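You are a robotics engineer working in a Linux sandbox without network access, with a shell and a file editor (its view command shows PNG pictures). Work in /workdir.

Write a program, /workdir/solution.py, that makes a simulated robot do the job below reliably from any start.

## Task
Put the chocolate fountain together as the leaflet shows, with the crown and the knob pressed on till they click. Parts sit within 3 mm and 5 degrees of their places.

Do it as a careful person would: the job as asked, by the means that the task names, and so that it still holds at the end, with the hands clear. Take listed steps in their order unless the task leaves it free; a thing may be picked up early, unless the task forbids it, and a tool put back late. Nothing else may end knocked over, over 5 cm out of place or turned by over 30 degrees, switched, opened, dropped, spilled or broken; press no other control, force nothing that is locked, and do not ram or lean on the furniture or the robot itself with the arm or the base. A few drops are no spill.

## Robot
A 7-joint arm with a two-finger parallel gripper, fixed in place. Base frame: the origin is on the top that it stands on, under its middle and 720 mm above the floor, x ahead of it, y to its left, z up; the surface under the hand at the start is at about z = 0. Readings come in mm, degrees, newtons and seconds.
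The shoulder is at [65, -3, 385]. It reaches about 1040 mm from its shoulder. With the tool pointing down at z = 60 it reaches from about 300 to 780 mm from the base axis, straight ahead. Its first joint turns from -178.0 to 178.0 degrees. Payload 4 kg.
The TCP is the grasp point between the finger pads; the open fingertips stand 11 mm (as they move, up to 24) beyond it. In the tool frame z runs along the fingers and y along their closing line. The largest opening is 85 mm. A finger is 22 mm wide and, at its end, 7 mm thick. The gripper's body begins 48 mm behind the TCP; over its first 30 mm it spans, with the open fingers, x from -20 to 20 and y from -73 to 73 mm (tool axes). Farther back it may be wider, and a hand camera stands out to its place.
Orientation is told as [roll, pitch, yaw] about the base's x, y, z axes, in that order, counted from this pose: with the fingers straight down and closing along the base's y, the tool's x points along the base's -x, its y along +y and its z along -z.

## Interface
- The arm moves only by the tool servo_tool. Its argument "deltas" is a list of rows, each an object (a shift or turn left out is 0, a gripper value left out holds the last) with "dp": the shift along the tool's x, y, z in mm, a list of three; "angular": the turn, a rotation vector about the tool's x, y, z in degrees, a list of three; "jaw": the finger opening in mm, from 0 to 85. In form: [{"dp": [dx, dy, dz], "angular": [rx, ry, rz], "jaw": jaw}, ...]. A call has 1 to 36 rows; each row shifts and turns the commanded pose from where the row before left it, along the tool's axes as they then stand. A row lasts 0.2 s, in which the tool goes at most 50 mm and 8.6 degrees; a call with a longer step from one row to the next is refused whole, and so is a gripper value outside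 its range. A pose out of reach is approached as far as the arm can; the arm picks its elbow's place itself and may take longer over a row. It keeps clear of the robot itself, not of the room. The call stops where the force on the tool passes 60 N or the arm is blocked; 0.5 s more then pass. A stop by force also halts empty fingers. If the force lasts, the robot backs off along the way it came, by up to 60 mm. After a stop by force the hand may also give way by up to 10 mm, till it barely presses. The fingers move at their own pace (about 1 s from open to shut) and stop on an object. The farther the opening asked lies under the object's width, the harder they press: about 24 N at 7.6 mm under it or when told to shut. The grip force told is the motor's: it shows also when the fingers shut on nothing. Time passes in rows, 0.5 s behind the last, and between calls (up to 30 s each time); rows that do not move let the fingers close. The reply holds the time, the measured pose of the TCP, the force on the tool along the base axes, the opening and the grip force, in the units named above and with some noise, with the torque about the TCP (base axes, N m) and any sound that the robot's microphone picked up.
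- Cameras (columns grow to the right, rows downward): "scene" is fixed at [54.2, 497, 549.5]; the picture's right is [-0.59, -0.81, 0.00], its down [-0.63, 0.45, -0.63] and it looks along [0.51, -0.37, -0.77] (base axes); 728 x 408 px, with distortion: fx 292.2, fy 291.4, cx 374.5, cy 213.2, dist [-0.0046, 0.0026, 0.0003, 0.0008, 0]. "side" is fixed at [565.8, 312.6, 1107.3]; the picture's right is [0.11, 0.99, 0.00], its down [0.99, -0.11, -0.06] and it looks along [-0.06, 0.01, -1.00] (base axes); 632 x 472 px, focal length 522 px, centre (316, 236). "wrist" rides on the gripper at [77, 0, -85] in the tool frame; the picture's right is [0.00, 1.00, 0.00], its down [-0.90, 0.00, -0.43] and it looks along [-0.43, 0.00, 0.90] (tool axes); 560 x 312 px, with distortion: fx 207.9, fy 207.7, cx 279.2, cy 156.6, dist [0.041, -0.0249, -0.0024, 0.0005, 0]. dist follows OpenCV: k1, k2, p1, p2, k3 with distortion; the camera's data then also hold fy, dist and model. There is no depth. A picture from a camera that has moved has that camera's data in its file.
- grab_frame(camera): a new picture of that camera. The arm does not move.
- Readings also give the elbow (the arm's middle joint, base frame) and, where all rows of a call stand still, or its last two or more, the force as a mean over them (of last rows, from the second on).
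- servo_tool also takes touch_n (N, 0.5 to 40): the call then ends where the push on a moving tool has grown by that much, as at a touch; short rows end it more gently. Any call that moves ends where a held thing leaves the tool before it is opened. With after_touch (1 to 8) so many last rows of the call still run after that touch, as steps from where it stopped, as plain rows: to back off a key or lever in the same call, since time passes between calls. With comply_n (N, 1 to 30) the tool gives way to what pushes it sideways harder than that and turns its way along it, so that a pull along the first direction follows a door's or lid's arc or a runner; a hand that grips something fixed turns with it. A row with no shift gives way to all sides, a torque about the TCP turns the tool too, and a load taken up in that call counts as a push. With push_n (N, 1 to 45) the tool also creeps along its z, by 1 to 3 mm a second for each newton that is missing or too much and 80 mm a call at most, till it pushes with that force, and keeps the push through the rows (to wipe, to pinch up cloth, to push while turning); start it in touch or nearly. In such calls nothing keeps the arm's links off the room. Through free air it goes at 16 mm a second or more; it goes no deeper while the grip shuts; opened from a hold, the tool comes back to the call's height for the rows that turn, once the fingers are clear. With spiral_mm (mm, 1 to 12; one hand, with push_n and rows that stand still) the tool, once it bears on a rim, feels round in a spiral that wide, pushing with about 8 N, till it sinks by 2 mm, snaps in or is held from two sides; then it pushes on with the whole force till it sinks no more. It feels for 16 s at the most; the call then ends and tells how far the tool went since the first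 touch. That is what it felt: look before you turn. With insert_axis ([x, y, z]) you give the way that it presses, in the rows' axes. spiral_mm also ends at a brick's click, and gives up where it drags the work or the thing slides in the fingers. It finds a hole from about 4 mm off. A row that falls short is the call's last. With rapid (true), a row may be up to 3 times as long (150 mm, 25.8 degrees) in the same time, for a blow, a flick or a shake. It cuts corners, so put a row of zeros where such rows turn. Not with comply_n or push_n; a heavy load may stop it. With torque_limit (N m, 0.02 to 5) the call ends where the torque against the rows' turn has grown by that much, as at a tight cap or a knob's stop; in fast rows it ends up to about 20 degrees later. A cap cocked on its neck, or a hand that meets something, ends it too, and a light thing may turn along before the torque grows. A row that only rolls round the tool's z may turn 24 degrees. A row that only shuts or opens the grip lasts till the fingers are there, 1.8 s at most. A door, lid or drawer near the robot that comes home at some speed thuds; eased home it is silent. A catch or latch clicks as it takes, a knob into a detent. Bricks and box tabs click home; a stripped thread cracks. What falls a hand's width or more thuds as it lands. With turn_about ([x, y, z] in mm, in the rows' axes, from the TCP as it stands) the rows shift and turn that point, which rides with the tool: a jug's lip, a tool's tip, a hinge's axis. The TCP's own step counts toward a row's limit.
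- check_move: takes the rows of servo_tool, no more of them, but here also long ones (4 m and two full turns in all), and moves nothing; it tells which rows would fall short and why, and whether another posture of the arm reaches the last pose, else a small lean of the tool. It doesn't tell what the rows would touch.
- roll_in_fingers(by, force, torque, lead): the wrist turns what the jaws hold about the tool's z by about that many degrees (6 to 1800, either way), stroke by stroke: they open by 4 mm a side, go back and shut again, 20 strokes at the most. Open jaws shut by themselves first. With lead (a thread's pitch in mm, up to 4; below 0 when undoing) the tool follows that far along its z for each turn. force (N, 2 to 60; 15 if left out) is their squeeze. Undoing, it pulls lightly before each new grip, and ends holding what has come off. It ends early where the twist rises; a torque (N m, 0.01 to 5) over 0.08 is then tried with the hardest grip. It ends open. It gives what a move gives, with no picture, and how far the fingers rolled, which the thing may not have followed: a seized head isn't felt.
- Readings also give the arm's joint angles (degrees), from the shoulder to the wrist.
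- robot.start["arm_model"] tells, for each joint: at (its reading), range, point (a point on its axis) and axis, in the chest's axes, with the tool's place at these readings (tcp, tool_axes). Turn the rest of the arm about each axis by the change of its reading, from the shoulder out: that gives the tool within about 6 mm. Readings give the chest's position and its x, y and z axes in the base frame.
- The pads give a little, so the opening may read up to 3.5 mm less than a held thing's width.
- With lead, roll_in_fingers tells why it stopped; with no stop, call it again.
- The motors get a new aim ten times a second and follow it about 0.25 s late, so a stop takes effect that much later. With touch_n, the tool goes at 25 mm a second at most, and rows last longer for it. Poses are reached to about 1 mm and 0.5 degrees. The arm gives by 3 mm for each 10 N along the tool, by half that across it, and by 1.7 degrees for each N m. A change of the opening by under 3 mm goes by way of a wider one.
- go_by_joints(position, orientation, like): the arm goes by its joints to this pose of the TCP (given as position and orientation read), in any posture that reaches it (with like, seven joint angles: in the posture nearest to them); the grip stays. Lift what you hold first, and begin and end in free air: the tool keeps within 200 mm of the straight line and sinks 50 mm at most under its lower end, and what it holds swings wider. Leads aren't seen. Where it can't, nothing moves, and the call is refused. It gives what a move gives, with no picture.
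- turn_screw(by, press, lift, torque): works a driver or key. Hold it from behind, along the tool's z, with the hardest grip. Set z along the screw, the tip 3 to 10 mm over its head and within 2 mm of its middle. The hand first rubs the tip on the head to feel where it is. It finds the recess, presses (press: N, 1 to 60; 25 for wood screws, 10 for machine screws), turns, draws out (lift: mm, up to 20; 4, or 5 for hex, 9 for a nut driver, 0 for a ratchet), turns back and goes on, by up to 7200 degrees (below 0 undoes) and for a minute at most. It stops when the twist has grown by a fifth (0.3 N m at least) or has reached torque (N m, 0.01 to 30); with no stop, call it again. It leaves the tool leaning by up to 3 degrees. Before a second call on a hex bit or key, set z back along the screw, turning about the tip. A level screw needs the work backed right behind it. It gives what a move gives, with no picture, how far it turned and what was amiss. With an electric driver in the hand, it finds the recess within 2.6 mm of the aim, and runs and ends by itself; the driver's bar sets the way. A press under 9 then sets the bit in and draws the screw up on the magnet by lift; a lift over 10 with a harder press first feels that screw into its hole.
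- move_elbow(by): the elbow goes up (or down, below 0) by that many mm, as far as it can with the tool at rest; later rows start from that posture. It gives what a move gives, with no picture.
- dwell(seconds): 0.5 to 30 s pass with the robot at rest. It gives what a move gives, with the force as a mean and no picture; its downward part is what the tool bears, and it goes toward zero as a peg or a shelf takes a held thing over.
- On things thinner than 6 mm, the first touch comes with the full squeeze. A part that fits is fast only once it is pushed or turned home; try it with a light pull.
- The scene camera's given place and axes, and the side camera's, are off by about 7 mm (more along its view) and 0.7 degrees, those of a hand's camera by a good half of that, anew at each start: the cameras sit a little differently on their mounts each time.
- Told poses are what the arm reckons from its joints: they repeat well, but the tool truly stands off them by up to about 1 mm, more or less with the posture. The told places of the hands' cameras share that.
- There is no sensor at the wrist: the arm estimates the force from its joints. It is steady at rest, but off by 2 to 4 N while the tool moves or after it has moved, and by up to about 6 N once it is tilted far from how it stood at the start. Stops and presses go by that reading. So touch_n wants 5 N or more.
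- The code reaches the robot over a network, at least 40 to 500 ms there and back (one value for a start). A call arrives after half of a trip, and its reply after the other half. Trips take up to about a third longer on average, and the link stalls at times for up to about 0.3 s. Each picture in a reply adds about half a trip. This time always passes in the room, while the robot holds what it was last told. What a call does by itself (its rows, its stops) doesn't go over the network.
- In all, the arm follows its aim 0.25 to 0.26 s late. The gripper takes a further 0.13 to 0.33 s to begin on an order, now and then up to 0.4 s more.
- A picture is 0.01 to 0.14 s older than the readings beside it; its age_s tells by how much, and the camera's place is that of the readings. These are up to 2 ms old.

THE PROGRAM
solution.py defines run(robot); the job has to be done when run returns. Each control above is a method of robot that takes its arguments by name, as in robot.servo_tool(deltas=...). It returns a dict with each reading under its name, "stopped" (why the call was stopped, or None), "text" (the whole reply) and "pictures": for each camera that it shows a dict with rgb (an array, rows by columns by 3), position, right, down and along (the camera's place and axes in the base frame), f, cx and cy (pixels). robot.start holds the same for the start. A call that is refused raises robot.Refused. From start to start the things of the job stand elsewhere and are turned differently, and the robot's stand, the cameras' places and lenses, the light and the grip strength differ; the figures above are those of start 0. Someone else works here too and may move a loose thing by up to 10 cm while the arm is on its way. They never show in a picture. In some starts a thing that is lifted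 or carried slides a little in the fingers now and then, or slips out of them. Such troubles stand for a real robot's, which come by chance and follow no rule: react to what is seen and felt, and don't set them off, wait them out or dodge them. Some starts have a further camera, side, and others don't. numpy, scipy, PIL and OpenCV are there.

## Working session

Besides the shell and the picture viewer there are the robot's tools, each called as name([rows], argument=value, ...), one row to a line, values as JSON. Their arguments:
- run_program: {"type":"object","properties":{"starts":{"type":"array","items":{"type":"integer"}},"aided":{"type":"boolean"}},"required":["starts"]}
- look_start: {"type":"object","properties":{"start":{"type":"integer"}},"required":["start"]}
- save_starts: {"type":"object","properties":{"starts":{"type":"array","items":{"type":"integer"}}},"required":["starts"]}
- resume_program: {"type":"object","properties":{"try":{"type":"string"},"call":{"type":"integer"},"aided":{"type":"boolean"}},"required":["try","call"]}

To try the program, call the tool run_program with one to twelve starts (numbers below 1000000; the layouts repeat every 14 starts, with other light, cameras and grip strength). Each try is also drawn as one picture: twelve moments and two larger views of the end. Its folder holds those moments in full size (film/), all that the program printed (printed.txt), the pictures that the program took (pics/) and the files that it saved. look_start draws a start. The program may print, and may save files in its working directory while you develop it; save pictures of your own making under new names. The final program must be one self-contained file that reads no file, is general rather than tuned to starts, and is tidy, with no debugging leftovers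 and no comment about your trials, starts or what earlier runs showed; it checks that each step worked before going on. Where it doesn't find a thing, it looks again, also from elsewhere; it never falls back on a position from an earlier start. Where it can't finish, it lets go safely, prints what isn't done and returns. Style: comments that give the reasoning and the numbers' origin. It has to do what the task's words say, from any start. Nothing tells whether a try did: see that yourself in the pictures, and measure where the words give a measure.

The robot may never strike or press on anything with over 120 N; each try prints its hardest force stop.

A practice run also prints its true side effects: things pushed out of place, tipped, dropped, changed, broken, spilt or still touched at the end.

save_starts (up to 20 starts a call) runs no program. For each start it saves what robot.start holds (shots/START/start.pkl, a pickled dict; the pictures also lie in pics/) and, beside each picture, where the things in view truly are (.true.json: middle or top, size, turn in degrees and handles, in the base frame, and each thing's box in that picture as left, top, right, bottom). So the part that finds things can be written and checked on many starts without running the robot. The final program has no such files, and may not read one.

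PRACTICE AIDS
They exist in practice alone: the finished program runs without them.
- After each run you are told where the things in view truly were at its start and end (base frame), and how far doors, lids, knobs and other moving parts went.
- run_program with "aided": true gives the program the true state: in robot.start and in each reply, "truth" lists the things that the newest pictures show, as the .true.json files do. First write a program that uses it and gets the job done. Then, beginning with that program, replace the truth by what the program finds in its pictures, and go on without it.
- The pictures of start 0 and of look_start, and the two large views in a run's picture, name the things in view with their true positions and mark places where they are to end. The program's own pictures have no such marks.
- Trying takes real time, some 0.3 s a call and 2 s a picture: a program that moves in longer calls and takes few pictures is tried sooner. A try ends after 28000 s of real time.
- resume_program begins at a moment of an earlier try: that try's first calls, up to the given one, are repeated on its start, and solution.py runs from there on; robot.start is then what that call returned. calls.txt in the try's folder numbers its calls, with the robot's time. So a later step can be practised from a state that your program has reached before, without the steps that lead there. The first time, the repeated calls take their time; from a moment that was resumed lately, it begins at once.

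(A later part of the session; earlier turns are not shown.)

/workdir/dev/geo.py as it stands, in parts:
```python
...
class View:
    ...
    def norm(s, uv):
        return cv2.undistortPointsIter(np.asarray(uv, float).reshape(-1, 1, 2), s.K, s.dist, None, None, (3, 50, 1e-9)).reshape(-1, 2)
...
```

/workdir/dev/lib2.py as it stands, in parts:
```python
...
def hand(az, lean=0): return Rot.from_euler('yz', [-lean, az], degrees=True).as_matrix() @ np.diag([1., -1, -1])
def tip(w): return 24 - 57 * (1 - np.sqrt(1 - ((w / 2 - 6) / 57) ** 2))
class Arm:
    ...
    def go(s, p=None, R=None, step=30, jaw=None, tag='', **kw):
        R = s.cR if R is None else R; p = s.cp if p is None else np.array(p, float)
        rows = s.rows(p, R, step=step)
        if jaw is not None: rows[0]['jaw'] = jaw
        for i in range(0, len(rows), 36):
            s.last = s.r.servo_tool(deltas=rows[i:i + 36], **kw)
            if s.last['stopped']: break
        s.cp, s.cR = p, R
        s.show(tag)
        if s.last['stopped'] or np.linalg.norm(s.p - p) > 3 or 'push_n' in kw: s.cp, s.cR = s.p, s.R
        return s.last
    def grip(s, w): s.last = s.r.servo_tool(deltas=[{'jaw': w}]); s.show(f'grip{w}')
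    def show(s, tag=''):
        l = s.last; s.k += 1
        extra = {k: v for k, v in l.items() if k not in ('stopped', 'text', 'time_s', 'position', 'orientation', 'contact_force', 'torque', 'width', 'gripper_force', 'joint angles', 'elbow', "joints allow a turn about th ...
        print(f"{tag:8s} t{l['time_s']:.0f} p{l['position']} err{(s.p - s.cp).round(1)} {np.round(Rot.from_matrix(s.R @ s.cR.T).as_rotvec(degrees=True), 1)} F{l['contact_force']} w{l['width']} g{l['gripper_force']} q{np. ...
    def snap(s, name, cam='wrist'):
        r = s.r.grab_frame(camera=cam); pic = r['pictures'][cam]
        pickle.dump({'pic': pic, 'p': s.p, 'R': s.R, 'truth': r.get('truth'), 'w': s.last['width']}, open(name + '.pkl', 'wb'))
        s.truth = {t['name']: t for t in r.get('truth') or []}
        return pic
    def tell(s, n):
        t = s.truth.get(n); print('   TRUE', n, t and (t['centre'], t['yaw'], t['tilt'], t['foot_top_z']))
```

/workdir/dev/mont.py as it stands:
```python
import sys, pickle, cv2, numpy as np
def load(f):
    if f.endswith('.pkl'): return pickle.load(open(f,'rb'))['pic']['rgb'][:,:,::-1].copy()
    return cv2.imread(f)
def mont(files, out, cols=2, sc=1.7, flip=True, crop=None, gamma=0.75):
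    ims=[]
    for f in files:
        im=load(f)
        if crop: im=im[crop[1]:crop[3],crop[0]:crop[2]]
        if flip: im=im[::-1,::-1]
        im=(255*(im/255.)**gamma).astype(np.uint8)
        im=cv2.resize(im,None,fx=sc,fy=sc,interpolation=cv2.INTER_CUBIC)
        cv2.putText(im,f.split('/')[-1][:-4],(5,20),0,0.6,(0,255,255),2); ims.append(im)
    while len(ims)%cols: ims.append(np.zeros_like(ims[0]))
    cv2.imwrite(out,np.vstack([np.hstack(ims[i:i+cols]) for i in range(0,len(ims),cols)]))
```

View /workdir/runs/007_start0/film.png

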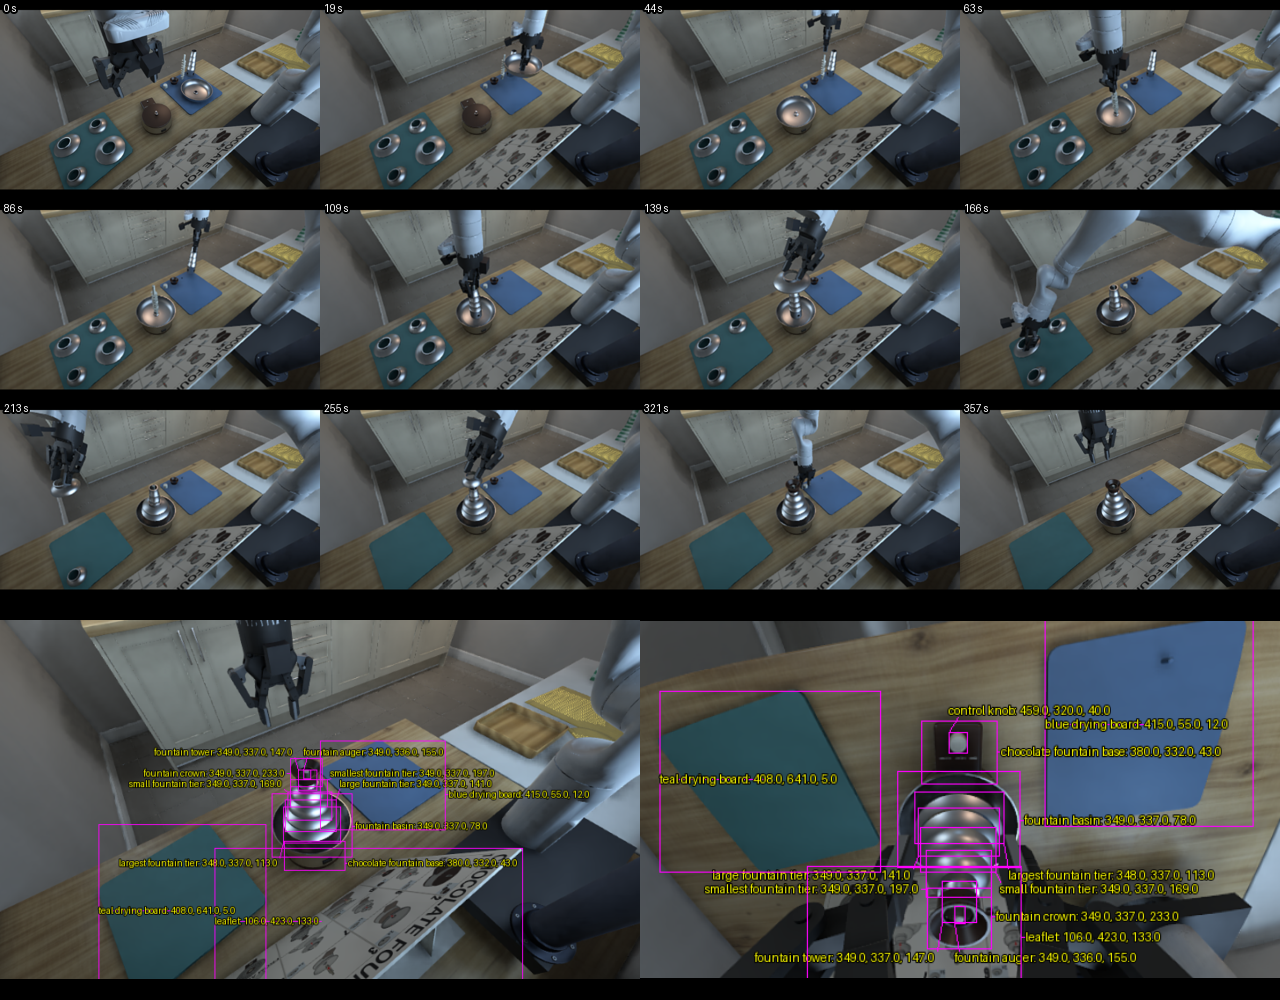

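```bash
cd /workdir; python3 -c "
import sys; sys.path.insert(0,'dev')
from mont import *
d='runs/007_start0/'
mont([d+n+'.pkl' for n in ['basin_pre','basin_over','basin_done','auger_pre','auger_up','auger_over','tower_pre','tower_up','tower_over','t0_pre','t0_shut','t0_over','t0_in','t1_over','t3_over','t3_open','crown_pre','crown_over','crown_done','knob_over']],'v/a.png',cols=5,sc=1.4,crop=(140,0,420,312))
"
```

```text
(no output)
```

View /workdir/v/a.png

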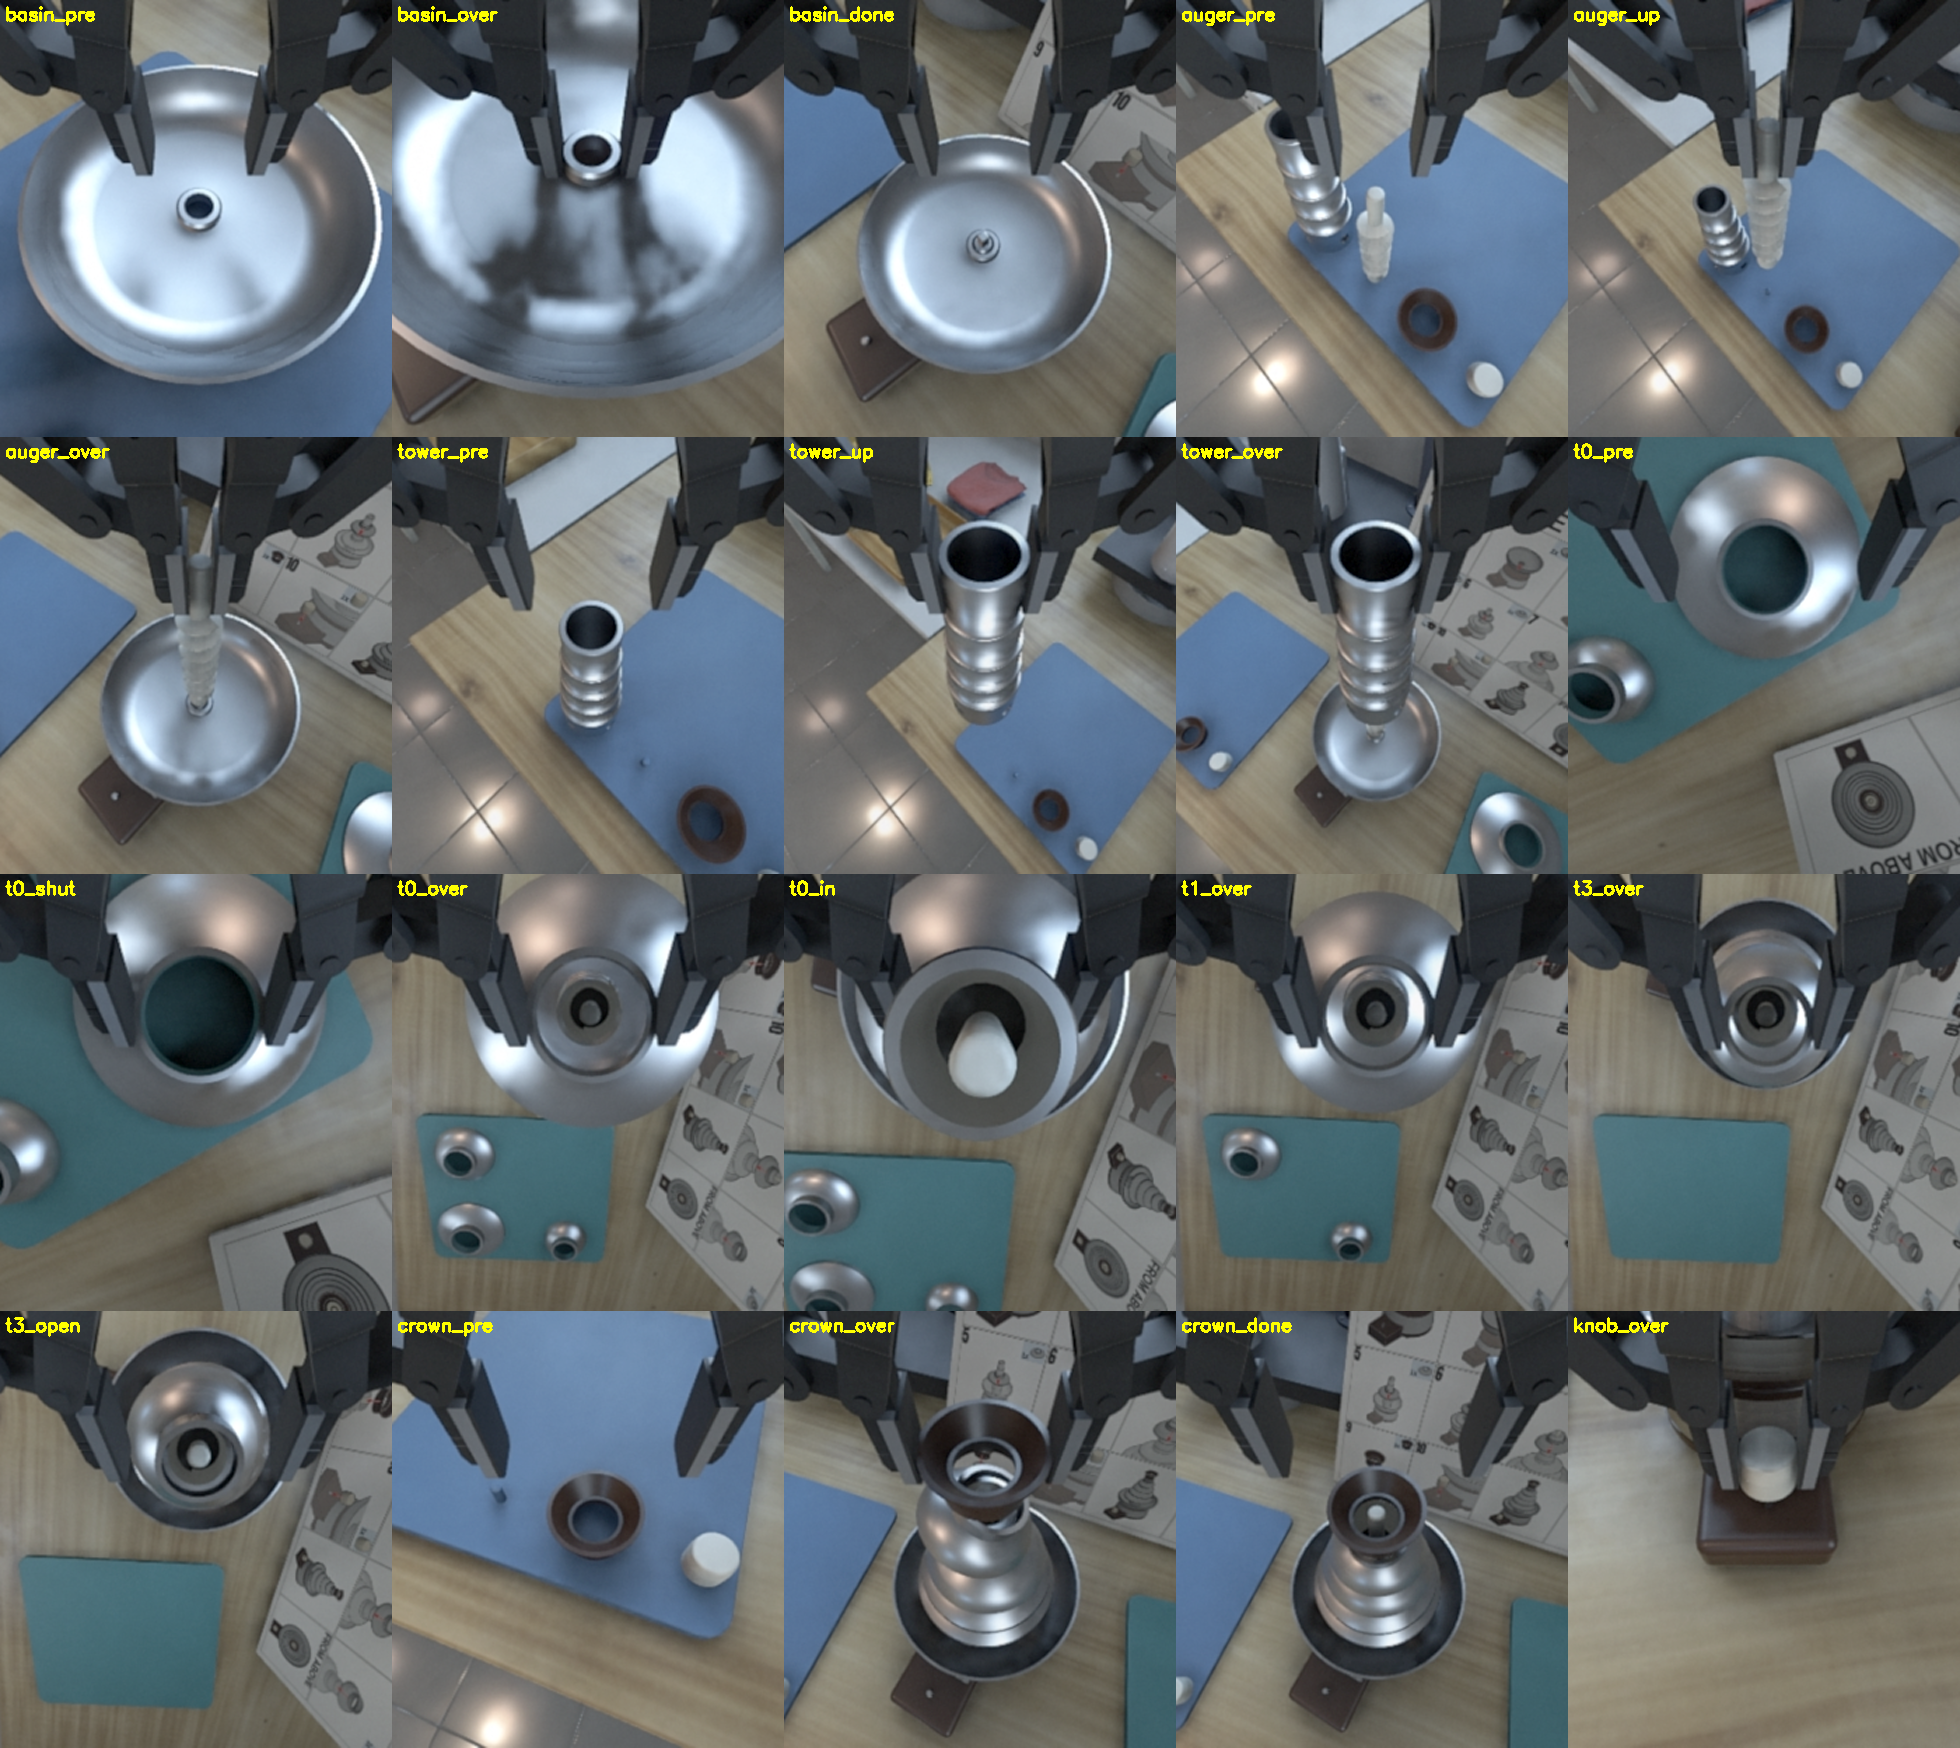

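```bash
cd /workdir; python3 - <<'EOF'
s=open('dev/lib2.py').read()
old=s[s.index("        s.cp, s.cR = p, R\n"):s.index("        return s.last\n    def grip")]
new='''        p0 = s.cp; s.cp, s.cR = p, R
        if s.last['stopped'] and np.linalg.norm(p - p0) > 0:
            d = (p - p0) / np.linalg.norm(p - p0); s.cp = p0 + d * ((s.p - p0) @ d)
        s.show(tag)
'''
s=s.replace(old,new)
s=s.replace("""l['stopped'] or '', extra or '')""","""(l['stopped'] or '')[:40], {k: v for k, v in extra.items() if not k.startswith('stopped')} or '')
        if l.get('truth'): s.truth = {t['name']: t for t in l['truth']}
        if getattr(s, 'watch', None): s.tell(s.watch)""").replace(""" q{np.round(l['joint angles']).astype(int)}""","")
open('dev/lib2.py','w').write(s)
EOF
cat dev/lib2.py > solution.py; cat >> solution.py <<'EOF'
def run(robot):
    a = Arm(robot); t00 = time.time()
    T = {t['name']: t for t in robot.start['truth']}
    b = np.array(T['chocolate fountain base']['centre'], float); byaw = T['chocolate fountain base']['yaw'] - 90
    u = np.array([np.cos(np.radians(byaw)), np.sin(np.radians(byaw)), 0])
    S = b - 32 * u; S[2] = 0; K = S + 110 * u
    Z = np.array([0, 0, 1.]); X = np.array([1., 0, 0])
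    def find(n):
        T.update(a.truth); c = np.array(T[n]['centre'], float); c[2] = 0; return c
    def pick(n, w, wopen, ztip, R1, zsafe):
        c = find(n); a.go(c + Z * zsafe, R1, jaw=wopen)
        for i in range(3):
            a.go(c + Z * (ztip + 50 + tip(w))); a.snap('pre'); c2 = find(n)
            if np.linalg.norm(c2 - c) < 1.5: break
            c = c2; print('moved')
        a.go(c + Z * (ztip + tip(w)), step=8); a.grip(0); a.go(a.cp + Z * 25, step=5); a.go([a.cp[0], a.cp[1], zsafe])
    a.go([400, 300, 330], hand(90)); a.go([400, 200, 300], hand(40)); a.snap('s0')
    which = {60: 'knob', 71: 'crown', 86: 'auger'}[int(byaw + 90)]
    print(which, time.time())
    if which == 'knob':
        pick('control knob', 26, 45, 14, hand(0), 200); a.watch = 'control knob'
        p = K + Z * (35 + tip(26)); a.go(p + Z * 140, hand(byaw)); a.go(p + Z * 15); a.snap('over')
        for z in [10, 6, 4, 2, 1, 0, -1, -2, -3, -4, -5, -6]: a.go(p + Z * z, step=1, tag=f'z{z}')
        print('pull')
        for z in [0, 2, 4, 6, 8, 10, 12, 16, 20]: a.go(p + Z * z, step=1, tag=f'z{z}')
        for off in (1.5, 2.5, 3.5):
            print('offset', off); a.go(p + Z * 15 + u * off); a.go(p - Z * 4 + u * off, step=1.5, tag='in'); a.go(p + Z * 20 + u * off, step=3, tag='out')
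        a.go(p + Z * 15); a.go(p - Z * 4, step=1.5, tag='in'); a.go(p - Z * 15, step=1.5, tag='hard'); a.grip(45); print(a.last['text']); a.go(p); a.grip(0)
        for z in [2, 4, 6, 8, 10, 12, 16]: a.go(p + Z * z, step=1, tag=f'z{z}')
    if which == 'crown':
        pick('fountain crown', 54, 70, 20, hand(0), 260); a.watch = 'fountain crown'
        p = find('fountain tower') + Z * (177 + tip(54)); a.go(p + Z * 60); a.snap('over')
        for z in [12, 8, 6, 4, 2, 1, 0, -1, -2, -3, -4, -5, -6]: a.go(p + Z * z, step=1, tag=f'z{z}')
        print('pull')
        for z in [0, 2, 4, 8, 0]: a.go(p + Z * z, step=1, tag=f'z{z}'); a.tell('fountain tower')
        a.grip(70); print(a.last['text'])
    if which == 'auger':
        pick('fountain auger', 10, 30, 152, hand(45), 300); a.watch = 'fountain auger'
        turn = byaw - (T['fountain auger']['yaw'] - 90)
        p = S + Z * (214 + tip(10)); a.go(p + Z * 60, hand(45 + turn)); a.snap('over')
        for ang, off in [(0, 0), (10, 0), (20, 0), (45, 0), (0, 1.5), (0, -1.5), (0, 3), (0, -3)]:
            print('try', ang, off); a.go(p + Z * 20 + X * off, hand(45 + turn + ang), step=5); a.go(p - Z * 2 + X * off, step=2, touch_n=6, tag='in'); print('short', a.p[2] - p[2]); a.go(p + Z * 20 + X * off, step=5)
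        a.go(p + Z * 20 + X * 3); a.go(p + Z * 16 + X * 3)
        r = robot.servo_tool(deltas=[{}] * 3, push_n=8, spiral_mm=5); print(r['text']); a.last = r; a.show('spiral')
        a.last = robot.servo_tool(deltas=[{'dp': [0, 0, -5]}] * 4); a.show('up20')
        r = robot.go_by_joints(position=(p + Z * 30).tolist(), orientation=[0, 0, -135], like=a.last['joint angles']); a.cp = p + Z * 30; a.cR = hand(45); a.last = r; a.show('joints'); print(r['text'])
        print(robot.check_move(deltas=[{'dp': [500, 0, 0]}]))
        print(robot.check_move(deltas=[{'dp': [50, 0, 0]}]))
        print(robot.move_elbow(by=50)['text'])
    print(time.time())
EOF
```

```text
(no output)
```

run_program(starts=[1,2,3], aided=true)

```text
start 1: the program ran to its end; ended at 78 s after 56 calls; force stops 0; side effects: cf knob is still touched; picture: runs/008_start1/film.png
truly, at the start (base frame, mm): chocolate fountain base middle [410.0, 362.0, 43.0], turned 60.0 degrees; fountain basin middle [369.0, 46.0, 27.0], turned 93.0 degrees; fountain auger middle [515.0, 31.0, 92.0], turned 93.0 degrees; fountain tower middle [519.0, -40.0, 92.0], turned 93.0 degrees; largest fountain tier middle [345.0, 601.0, 22.0], turned 87.0 degrees; large fountain tier middle [496.0, 722.0, 22.0], turned 87.0 degrees; small fountain tier middle [489.0, 584.0, 22.0], turned 87.0 degrees; smallest fountain tier middle [347.0, 741.0, 22.0], turned 87.0 degrees; fountain crown middle [512.0, 96.0, 21.0], turned 93.0 degrees; control knob middle [509.0, 163.0, 19.0], turned 93.0 degrees; blue drying board middle [414.0, 48.0, 12.0], turned 93.0 degrees
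truly, at the end (base frame, mm): chocolate fountain base middle [410.0, 362.0, 49.0], turned 60.0 degrees; fountain basin middle [369.0, 46.0, 27.0], turned 93.0 degrees; fountain auger middle [515.0, 31.0, 92.0], turned 93.0 degrees; fountain tower middle [519.0, -40.0, 92.0], turned 93.0 degrees; largest fountain tier middle [345.0, 601.0, 22.0], turned 87.0 degrees; large fountain tier middle [496.0, 722.0, 22.0], turned 87.0 degrees; small fountain tier middle [489.0, 584.0, 22.0], turned 87.0 degrees; smallest fountain tier middle [347.0, 741.0, 22.0], turned 87.0 degrees; fountain crown middle [512.0, 96.0, 21.0], turned 93.0 degrees; control knob middle [480.0, 322.0, 52.0], turned 68.0 degrees; blue drying board middle [414.0, 48.0, 12.0], turned 93.0 degrees; teal drying board middle [418.0, 658.0, 5.0], turned 87.0 degrees; leaflet middle [137.0, 477.0, 133.0], turned 94.0 degrees
.7  
   TRUE control knob ([482.0, 322.0, 40.0], 65.0, 0, [30.0, 49.0])
hard     t66 p[481.8, 322.3, 55.2] err[ 4.3 -0.7 11.6] [-0.1 -0.2 -0.2] F[-2.2, -8.6, 20.8] w25.5 g26.5  
   TRUE control knob ([482.0, 322.0, 40.0], 67.0, 0, [30.0, 49.0])
grip45   t68 p[481.7, 322.2, 55.5] err[ 4.2 -0.8 11.9] [-0.1 -0.2 -0.2] F[-0.4, -0.7, -0.3] w44.9 g0.0  {'mean force': [-0.69, -0.87, -0.79]}
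   TRUE control knob ([482.0, 322.0, 40.0], 67.0, 0, [30.0, 49.0])
time_s: 68.1
position: [481.7, 322.2, 55.5]
orientation: [0.0, 0.2, 149.8]
contact_force: [-0.4, -0.7, -0.3]
mean force: [-0.69, -0.87, -0.79]
torque: [0.1, 0.03, -0.03]
width: 44.9
gripper_force: 0.0
joint angles: [38.6, 55.8, 2.1, 88.9, -2.6, 35.3, -65.5]
elbow: [335.0, 212.9, 620.8]
joints allow a turn about the tool's z of: [150.0, -290.0]
chest position: [0.0, 0.0, 384.8]
chest axes: [[1.0, 0.0, 0.0], [0.0, 1.0, 0.0], [0.0, 0.0, 1.0]]
         t69 p[477.3, 323.5, 56.7] err[-0.2  0.5 -1.9] [-0.2 -0.3 -0.2] F[-0.6, -0.5, -1.0] w44.9 g0.1  
   TRUE control knob ([482.0, 322.0, 40.0], 67.0, 0, [30.0, 49.0])
grip0    t70 p[477.9, 324.4, 57.3] err[ 0.4  1.4 -1.3] [ 0.1  0.  -0.1] F[0.4, 1.2, -0.4] w25.5 g26.5  {'mean force': [-0.08, 0.2, -0.36]}
   TRUE control knob ([482.0, 322.0, 40.0], 67.0, 0, [30.0, 49.0])
z2       t71 p[477.3, 323.1, 57.2] err[-0.2  0.1 -3.4] [ 0.1  0.1 -0.2] F[0.4, -0.1, -4.5] w25.5 g26.4  
   TRUE control knob ([482.0, 321.0, 40.0], 67.0, 0, [30.0, 49.0])
z4       t72 p[477.2, 323.2, 58.9] err[-0.3  0.2 -3.7] [-0.1  0.1 -0.2] F[-0.9, -2.8, -5.5] w25.5 g26.6  
   TRUE control knob ([481.0, 321.0, 41.0], 67.0, 0, [32.0, 51.0])
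z6       t73 p[477.3, 323.9, 60.8] err[-0.2  0.9 -3.8] [-0.   0.1 -0.1] F[-1.9, 0.0, -6.6] w25.5 g26.9  
   TRUE control knob ([481.0, 322.0, 43.0], 67.0, 1, [33.0, 53.0])
z8       t74 p[477.1, 324.3, 62.8] err[-0.4  1.3 -3.8] [-0.   0.1 -0.1] F[-2.9, 0.0, -7.4] w25.5 g26.6  
   TRUE control knob ([481.0, 322.0, 45.0], 67.0, 2, [35.0, 55.0])
z10      t75 p[476.4, 324.1, 65.2] err[-1.1  1.1 -3.4] [ 0.   0.2 -0.1] F[-2.1, 2.2, -7.2] w25.5 g26.7  
   TRUE control knob ([480.0, 322.0, 48.0], 68.0, 3, [37.0, 58.0])
z12      t76 p[476.4, 324.6, 66.4] err[-1.1  1.6 -4.2] [ 0.   0.2 -0.1] F[-4.3, 0.3, -7.2] w25.5 g26.8  
   TRUE control knob ([480.0, 322.0, 49.0], 68.0, 3, [39.0, 59.0])
z16      t78 p[475.5, 324.6, 70.0] err[-2.   1.6 -4.6] [-0.1  0.3 -0.1] F[-3.8, 1.5, -6.6] w25.5 g26.8  
   TRUE control knob ([480.0, 322.0, 52.0], 68.0, 4, [42.0, 63.0])
1798058780.1537235

start 2: the program ran to its end; ended at 57 s after 32 calls; force stops 1, the hardest at 76 N; side effects: none; picture: runs/008_start2/film.png
truly, at the start (base frame, mm): chocolate fountain base middle [420.0, 346.0, 43.0], turned 71.0 degrees; fountain basin middle [369.0, 53.0, 27.0], turned 93.0 degrees; fountain auger middle [514.0, 38.0, 92.0], turned 93.0 degrees; fountain tower middle [518.0, -32.0, 92.0], turned 93.0 degrees; largest fountain tier middle [327.0, 602.0, 22.0], turned 84.0 degrees; large fountain tier middle [484.0, 714.0, 22.0], turned 84.0 degrees; small fountain tier middle [470.0, 577.0, 22.0], turned 84.0 degrees; smallest fountain tier middle [336.0, 741.0, 22.0], turned 84.0 degrees; fountain crown middle [511.0, 103.0, 21.0], turned 93.0 degrees; control knob middle [508.0, 170.0, 19.0], turned 93.0 degrees; leaflet middle [108.0, 450.0, 133.0], turned 88.0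 degrees; teal drying board middle [403.0, 654.0, 5.0], turned 84.0 degrees
truly, at the end (base frame, mm): chocolate fountain base middle [420.0, 346.0, 43.0], turned 71.0 degrees; fountain basin middle [368.0, 53.0, 27.0], turned 93.0 degrees; fountain auger middle [507.0, 33.0, 92.0], turned 82.0 degrees; fountain tower middle [518.0, -33.0, 92.0], turned 93.0 degrees; largest fountain tier middle [327.0, 602.0, 22.0], turned 84.0 degrees; large fountain tier middle [484.0, 714.0, 22.0], turned 84.0 degrees; small fountain tier middle [470.0, 577.0, 22.0], turned 84.0 degrees; smallest fountain tier middle [336.0, 741.0, 22.0], turned 84.0 degrees; fountain crown middle [468.0, -13.0, 21.0], turned 19.0 degrees; control knob middle [508.0, 170.0, 19.0], turned 93.0 degrees; blue drying board middle [413.0, 56.0, 12.0], turned 93.0 degrees
n ([511.0, -29.0, 186.0], 90.0, 1, [173.0, 198.0])
z-6      t47 p[532.0, -28.3, 207.9] err[14.   3.7 16.9] [-3.  -2.7 -0.1] F[-1.5, 0.5, 11.8] w47.6 g30.6  {'stops so far': '1, the hardest at 76 N'}
   TRUE fountain crown ([511.0, -29.0, 186.0], 90.0, 1, [173.0, 199.0])
pull
z0       t49 p[530.4, -28.2, 208.3] err[12.4  3.8 11.3] [-3.1 -2.6 -0.1] F[1.1, -0.6, 0.7] w47.6 g30.0  {'stops so far': '1, the hardest at 76 N'}
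   TRUE fountain crown ([509.0, -29.0, 186.0], 90.0, 2, [172.0, 199.0])
   TRUE fountain tower ([518.0, -32.0, 92.0], 93.0, 0, [9.0, 174.0])
z2       t50 p[530.0, -28.3, 210.5] err[12.   3.7 11.5] [-3.1 -2.6 -0.1] F[0.4, -0.1, -0.6] w47.6 g29.5  {'stops so far': '1, the hardest at 76 N'}
   TRUE fountain crown ([509.0, -29.0, 188.0], 90.0, 2, [175.0, 201.0])
   TRUE fountain tower ([518.0, -32.0, 92.0], 93.0, 0, [9.0, 174.0])
z4       t52 p[530.2, -28.3, 212.1] err[12.2  3.7 11.1] [-3.1 -2.6 -0.1] F[0.4, 0.0, -0.9] w47.6 g29.6  {'stops so far': '1, the hardest at 76 N'}
   TRUE fountain crown ([509.0, -29.0, 190.0], 90.0, 2, [176.0, 203.0])
   TRUE fountain tower ([518.0, -32.0, 92.0], 93.0, 0, [9.0, 174.0])
z8       t53 p[530.1, -28.2, 216.1] err[12.1  3.8 11.1] [-3.1 -2.6 -0.1] F[0.3, 0.1, -0.5] w47.6 g30.1  {'stops so far': '1, the hardest at 76 N'}
   TRUE fountain crown ([509.0, -29.0, 194.0], 90.0, 2, [180.0, 207.0])
   TRUE fountain tower ([518.0, -32.0, 92.0], 93.0, 0, [9.0, 174.0])
z0       t56 p[530.6, -28.3, 208.2] err[12.6  3.7 11.2] [-3.  -2.6 -0.1] F[-0.3, 0.1, 2.5] w47.6 g30.3  {'stops so far': '1, the hardest at 76 N'}
   TRUE fountain crown ([509.0, -29.0, 186.0], 90.0, 2, [172.0, 199.0])
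   TRUE fountain tower ([518.0, -32.0, 92.0], 93.0, 0, [9.0, 174.0])
grip70   t57 p[530.5, -28.3, 208.1] err[12.5  3.7 11.1] [-3.  -2.6 -0.1] F[-0.1, -0.4, 1.8] w70.0 g0.1  {'mean force': [-0.18, -0.31, 1.71], 'heard': 'thud', 'stops so far': '1, the hardest at 76 N'}
   TRUE fountain crown ([468.0, -13.0, 21.0], 19.0, 180, [9.0, 33.0])
time_s: 57.1
position: [530.5, -28.3, 208.1]
orientation: [3.0, 2.6, 180.0]
contact_force: [-0.1, -0.4, 1.8]
mean force: [-0.18, -0.31, 1.71]
torque: [0.09, 0.21, 0.19]
width: 70.0
gripper_force: 0.1
joint angles: [21.5, 36.6, 35.2, 101.8, -24.3, 46.5, 24.2]
elbow: [297.9, 87.1, 720.9]
joints allow a turn about the tool's z of: [230.0, -230.0]
chest position: [0.0, -0.0, 384.8]
chest axes: [[1.0, 0.0, 0.0], [0.0, 1.0, 0.0], [0.0, 0.0, 1.0]]
heard: thud
stops so far: 1, the hardest at 76 N
1798058746.0551703

start 3: the program ran to its end; ended at 83 s after 44 calls; force stops 0; side effects: cf auger is still touched; picture: runs/008_start3/film.png
truly, at the start (base frame, mm): chocolate fountain base middle [421.0, 366.0, 43.0], turned 86.0 degrees; fountain basin middle [366.0, 46.0, 27.0], turned 99.0 degrees; fountain auger middle [513.0, 46.0, 92.0], turned 99.0 degrees; fountain tower middle [523.0, -24.0, 92.0], turned 99.0 degrees; largest fountain tier middle [339.0, 602.0, 22.0], turned 90.0 degrees; large fountain tier middle [484.0, 730.0, 22.0], turned 90.0 degrees; small fountain tier middle [484.0, 592.0, 22.0], turned 90.0 degrees; smallest fountain tier middle [334.0, 742.0, 22.0], turned 90.0 degrees; fountain crown middle [503.0, 110.0, 21.0], turned 99.0 degrees; control knob middle [493.0, 176.0, 19.0], turned 99.0 degrees; blue drying board middle [410.0, 53.0, 12.0], turned 99.0 degrees; leaflet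 middle [99.0, 402.0, 133.0], turned 99.0 degrees
truly, at the end (base frame, mm): chocolate fountain base middle [421.0, 366.0, 43.0], turned 86.0 degrees; fountain basin middle [366.0, 46.0, 27.0], turned 99.0 degrees; fountain auger middle [389.0, 369.0, 185.0], turned 93.0 degrees; fountain tower middle [523.0, -24.0, 92.0], turned 99.0 degrees; largest fountain tier middle [339.0, 602.0, 22.0], turned 90.0 degrees; large fountain tier middle [484.0, 730.0, 22.0], turned 90.0 degrees; small fountain tier middle [484.0, 592.0, 22.0], turned 90.0 degrees; smallest fountain tier middle [334.0, 742.0, 22.0], turned 90.0 degrees; fountain crown middle [503.0, 110.0, 21.0], turned 99.0 degrees; control knob middle [493.0, 176.0, 19.0], turned 99.0 degrees; leaflet middle [99.0, 402.0, 133.0], turned 99.0 degrees; teal drying board middle [409.0, 662.0, 5.0], turned 90.0 degrees; blue drying board middle [410.0, 53.0, 12.0], turned 99.0 degrees
3.0, 12.0], 'size': [260.0, 280.0, 23.0], 'yaw': 99.0, 'tilt': 0, 'foot_top_z': [0.0, 23.0]}], 'pictures': {}}
{'stopped': None, 'text': 'every row is in reach', 'every row is in reach': '', 'truth': [{'name': 'chocolate fountain base', 'centre': [421.0, 366.0, 43.0], 'size': [148.0, 212.0, 85.0], 'yaw': 86.0, 'tilt': 0, 'foot_top_z': [0.0, 85.0]}, {'name': 'fountain basin', 'centre': [366.0, 46.0, 27.0], 'size': [173.0, 173.0, 36.0], 'yaw': 99.0, 'tilt': 0, 'foot_top_z': [9.0, 45.0]}, {'name': 'fountain auger', 'centre': [389.0, 369.0, 185.0], 'size': [24.0, 24.0, 166.0], 'yaw': 93.0, 'tilt': 1, 'foot_top_z': [102.0, 268.0]}, {'name': 'fountain tower', 'centre': [523.0, -24.0, 92.0], 'size': [54.0, 54.0, 165.0], 'yaw': 99.0, 'tilt': 0, 'foot_top_z': [9.0, 174.0]}, {'name': 'largest fountain tier', 'centre': [339.0, 602.0, 22.0],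 'size': [124.0, 124.0, 25.0], 'yaw': 90.0, 'tilt': 0, 'foot_top_z': [9.0, 34.0]}, {'name': 'large fountain tier', 'centre': [484.0, 730.0, 22.0], 'size': [106.0, 106.0, 25.0], 'yaw': 90.0, 'tilt': 0, 'foot_top_z': [9.0, 34.0]}, {'name': 'small fountain tier', 'centre': [484.0, 592.0, 22.0], 'size': [88.0, 88.0, 25.0], 'yaw': 90.0, 'tilt': 0, 'foot_top_z': [9.0, 34.0]}, {'name': 'smallest fountain tier', 'centre': [334.0, 742.0, 22.0], 'size': [70.0, 70.0, 25.0], 'yaw': 90.0, 'tilt': 0, 'foot_top_z': [9.0, 34.0]}, {'name': 'fountain crown', 'centre': [503.0, 110.0, 21.0], 'size': [54.0, 54.0, 24.0], 'yaw': 99.0, 'tilt': 0, 'foot_top_z': [9.0, 33.0]}, {'name': 'control knob', 'centre': [493.0, 176.0, 19.0], 'size': [26.0, 26.0, 19.0], 'yaw': 99.0, 'tilt': 0, 'foot_top_z': [9.0, 28.0]}, {'name': 'leaflet', 'centre': [99.0, 402.0, 133.0], 'size': [420.0, 193.0, 265.0], 'yaw': 99.0, 'tilt': 0, 'foot_top_z': [0.0, 265.0]}, {'name': 'teal drying board', 'centre': [409.0, 662.0, 5.0], 'size': [260.0, 280.0, 9.0], 'yaw': 90.0, 'tilt': 0, 'foot_top_z': [0.0, 9.0]}, {'name': 'blue drying board', 'centre': [410.0, 53.0, 12.0], 'size': [260.0, 280.0, 23.0], 'yaw': 99.0, 'tilt': 0, 'foot_top_z': [0.0, 23.0]}], 'pictures': {}}
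time_s: 83.3
position: [388.8, 368.3, 267.9]
orientation: [-0.1, -0.2, -135.2]
contact_force: [0.5, 1.8, 2.8]
torque: [-0.17, 0.15, 0.05]
width: 9.6
gripper_force: 34.9
joint angles: [48.9, 32.4, 1.4, 88.8, -1.1, 59.0, -2.3]
elbow: [212.0, 166.0, 739.9]
out of reach, approached as far as the arm can: row 1
chest position: [0.1, -0.0, 384.8]
chest axes: [[1.0, 0.0, 0.0], [0.0, 1.0, 0.0], [0.0, 0.0, 1.0]]
1798058780.0819736
```

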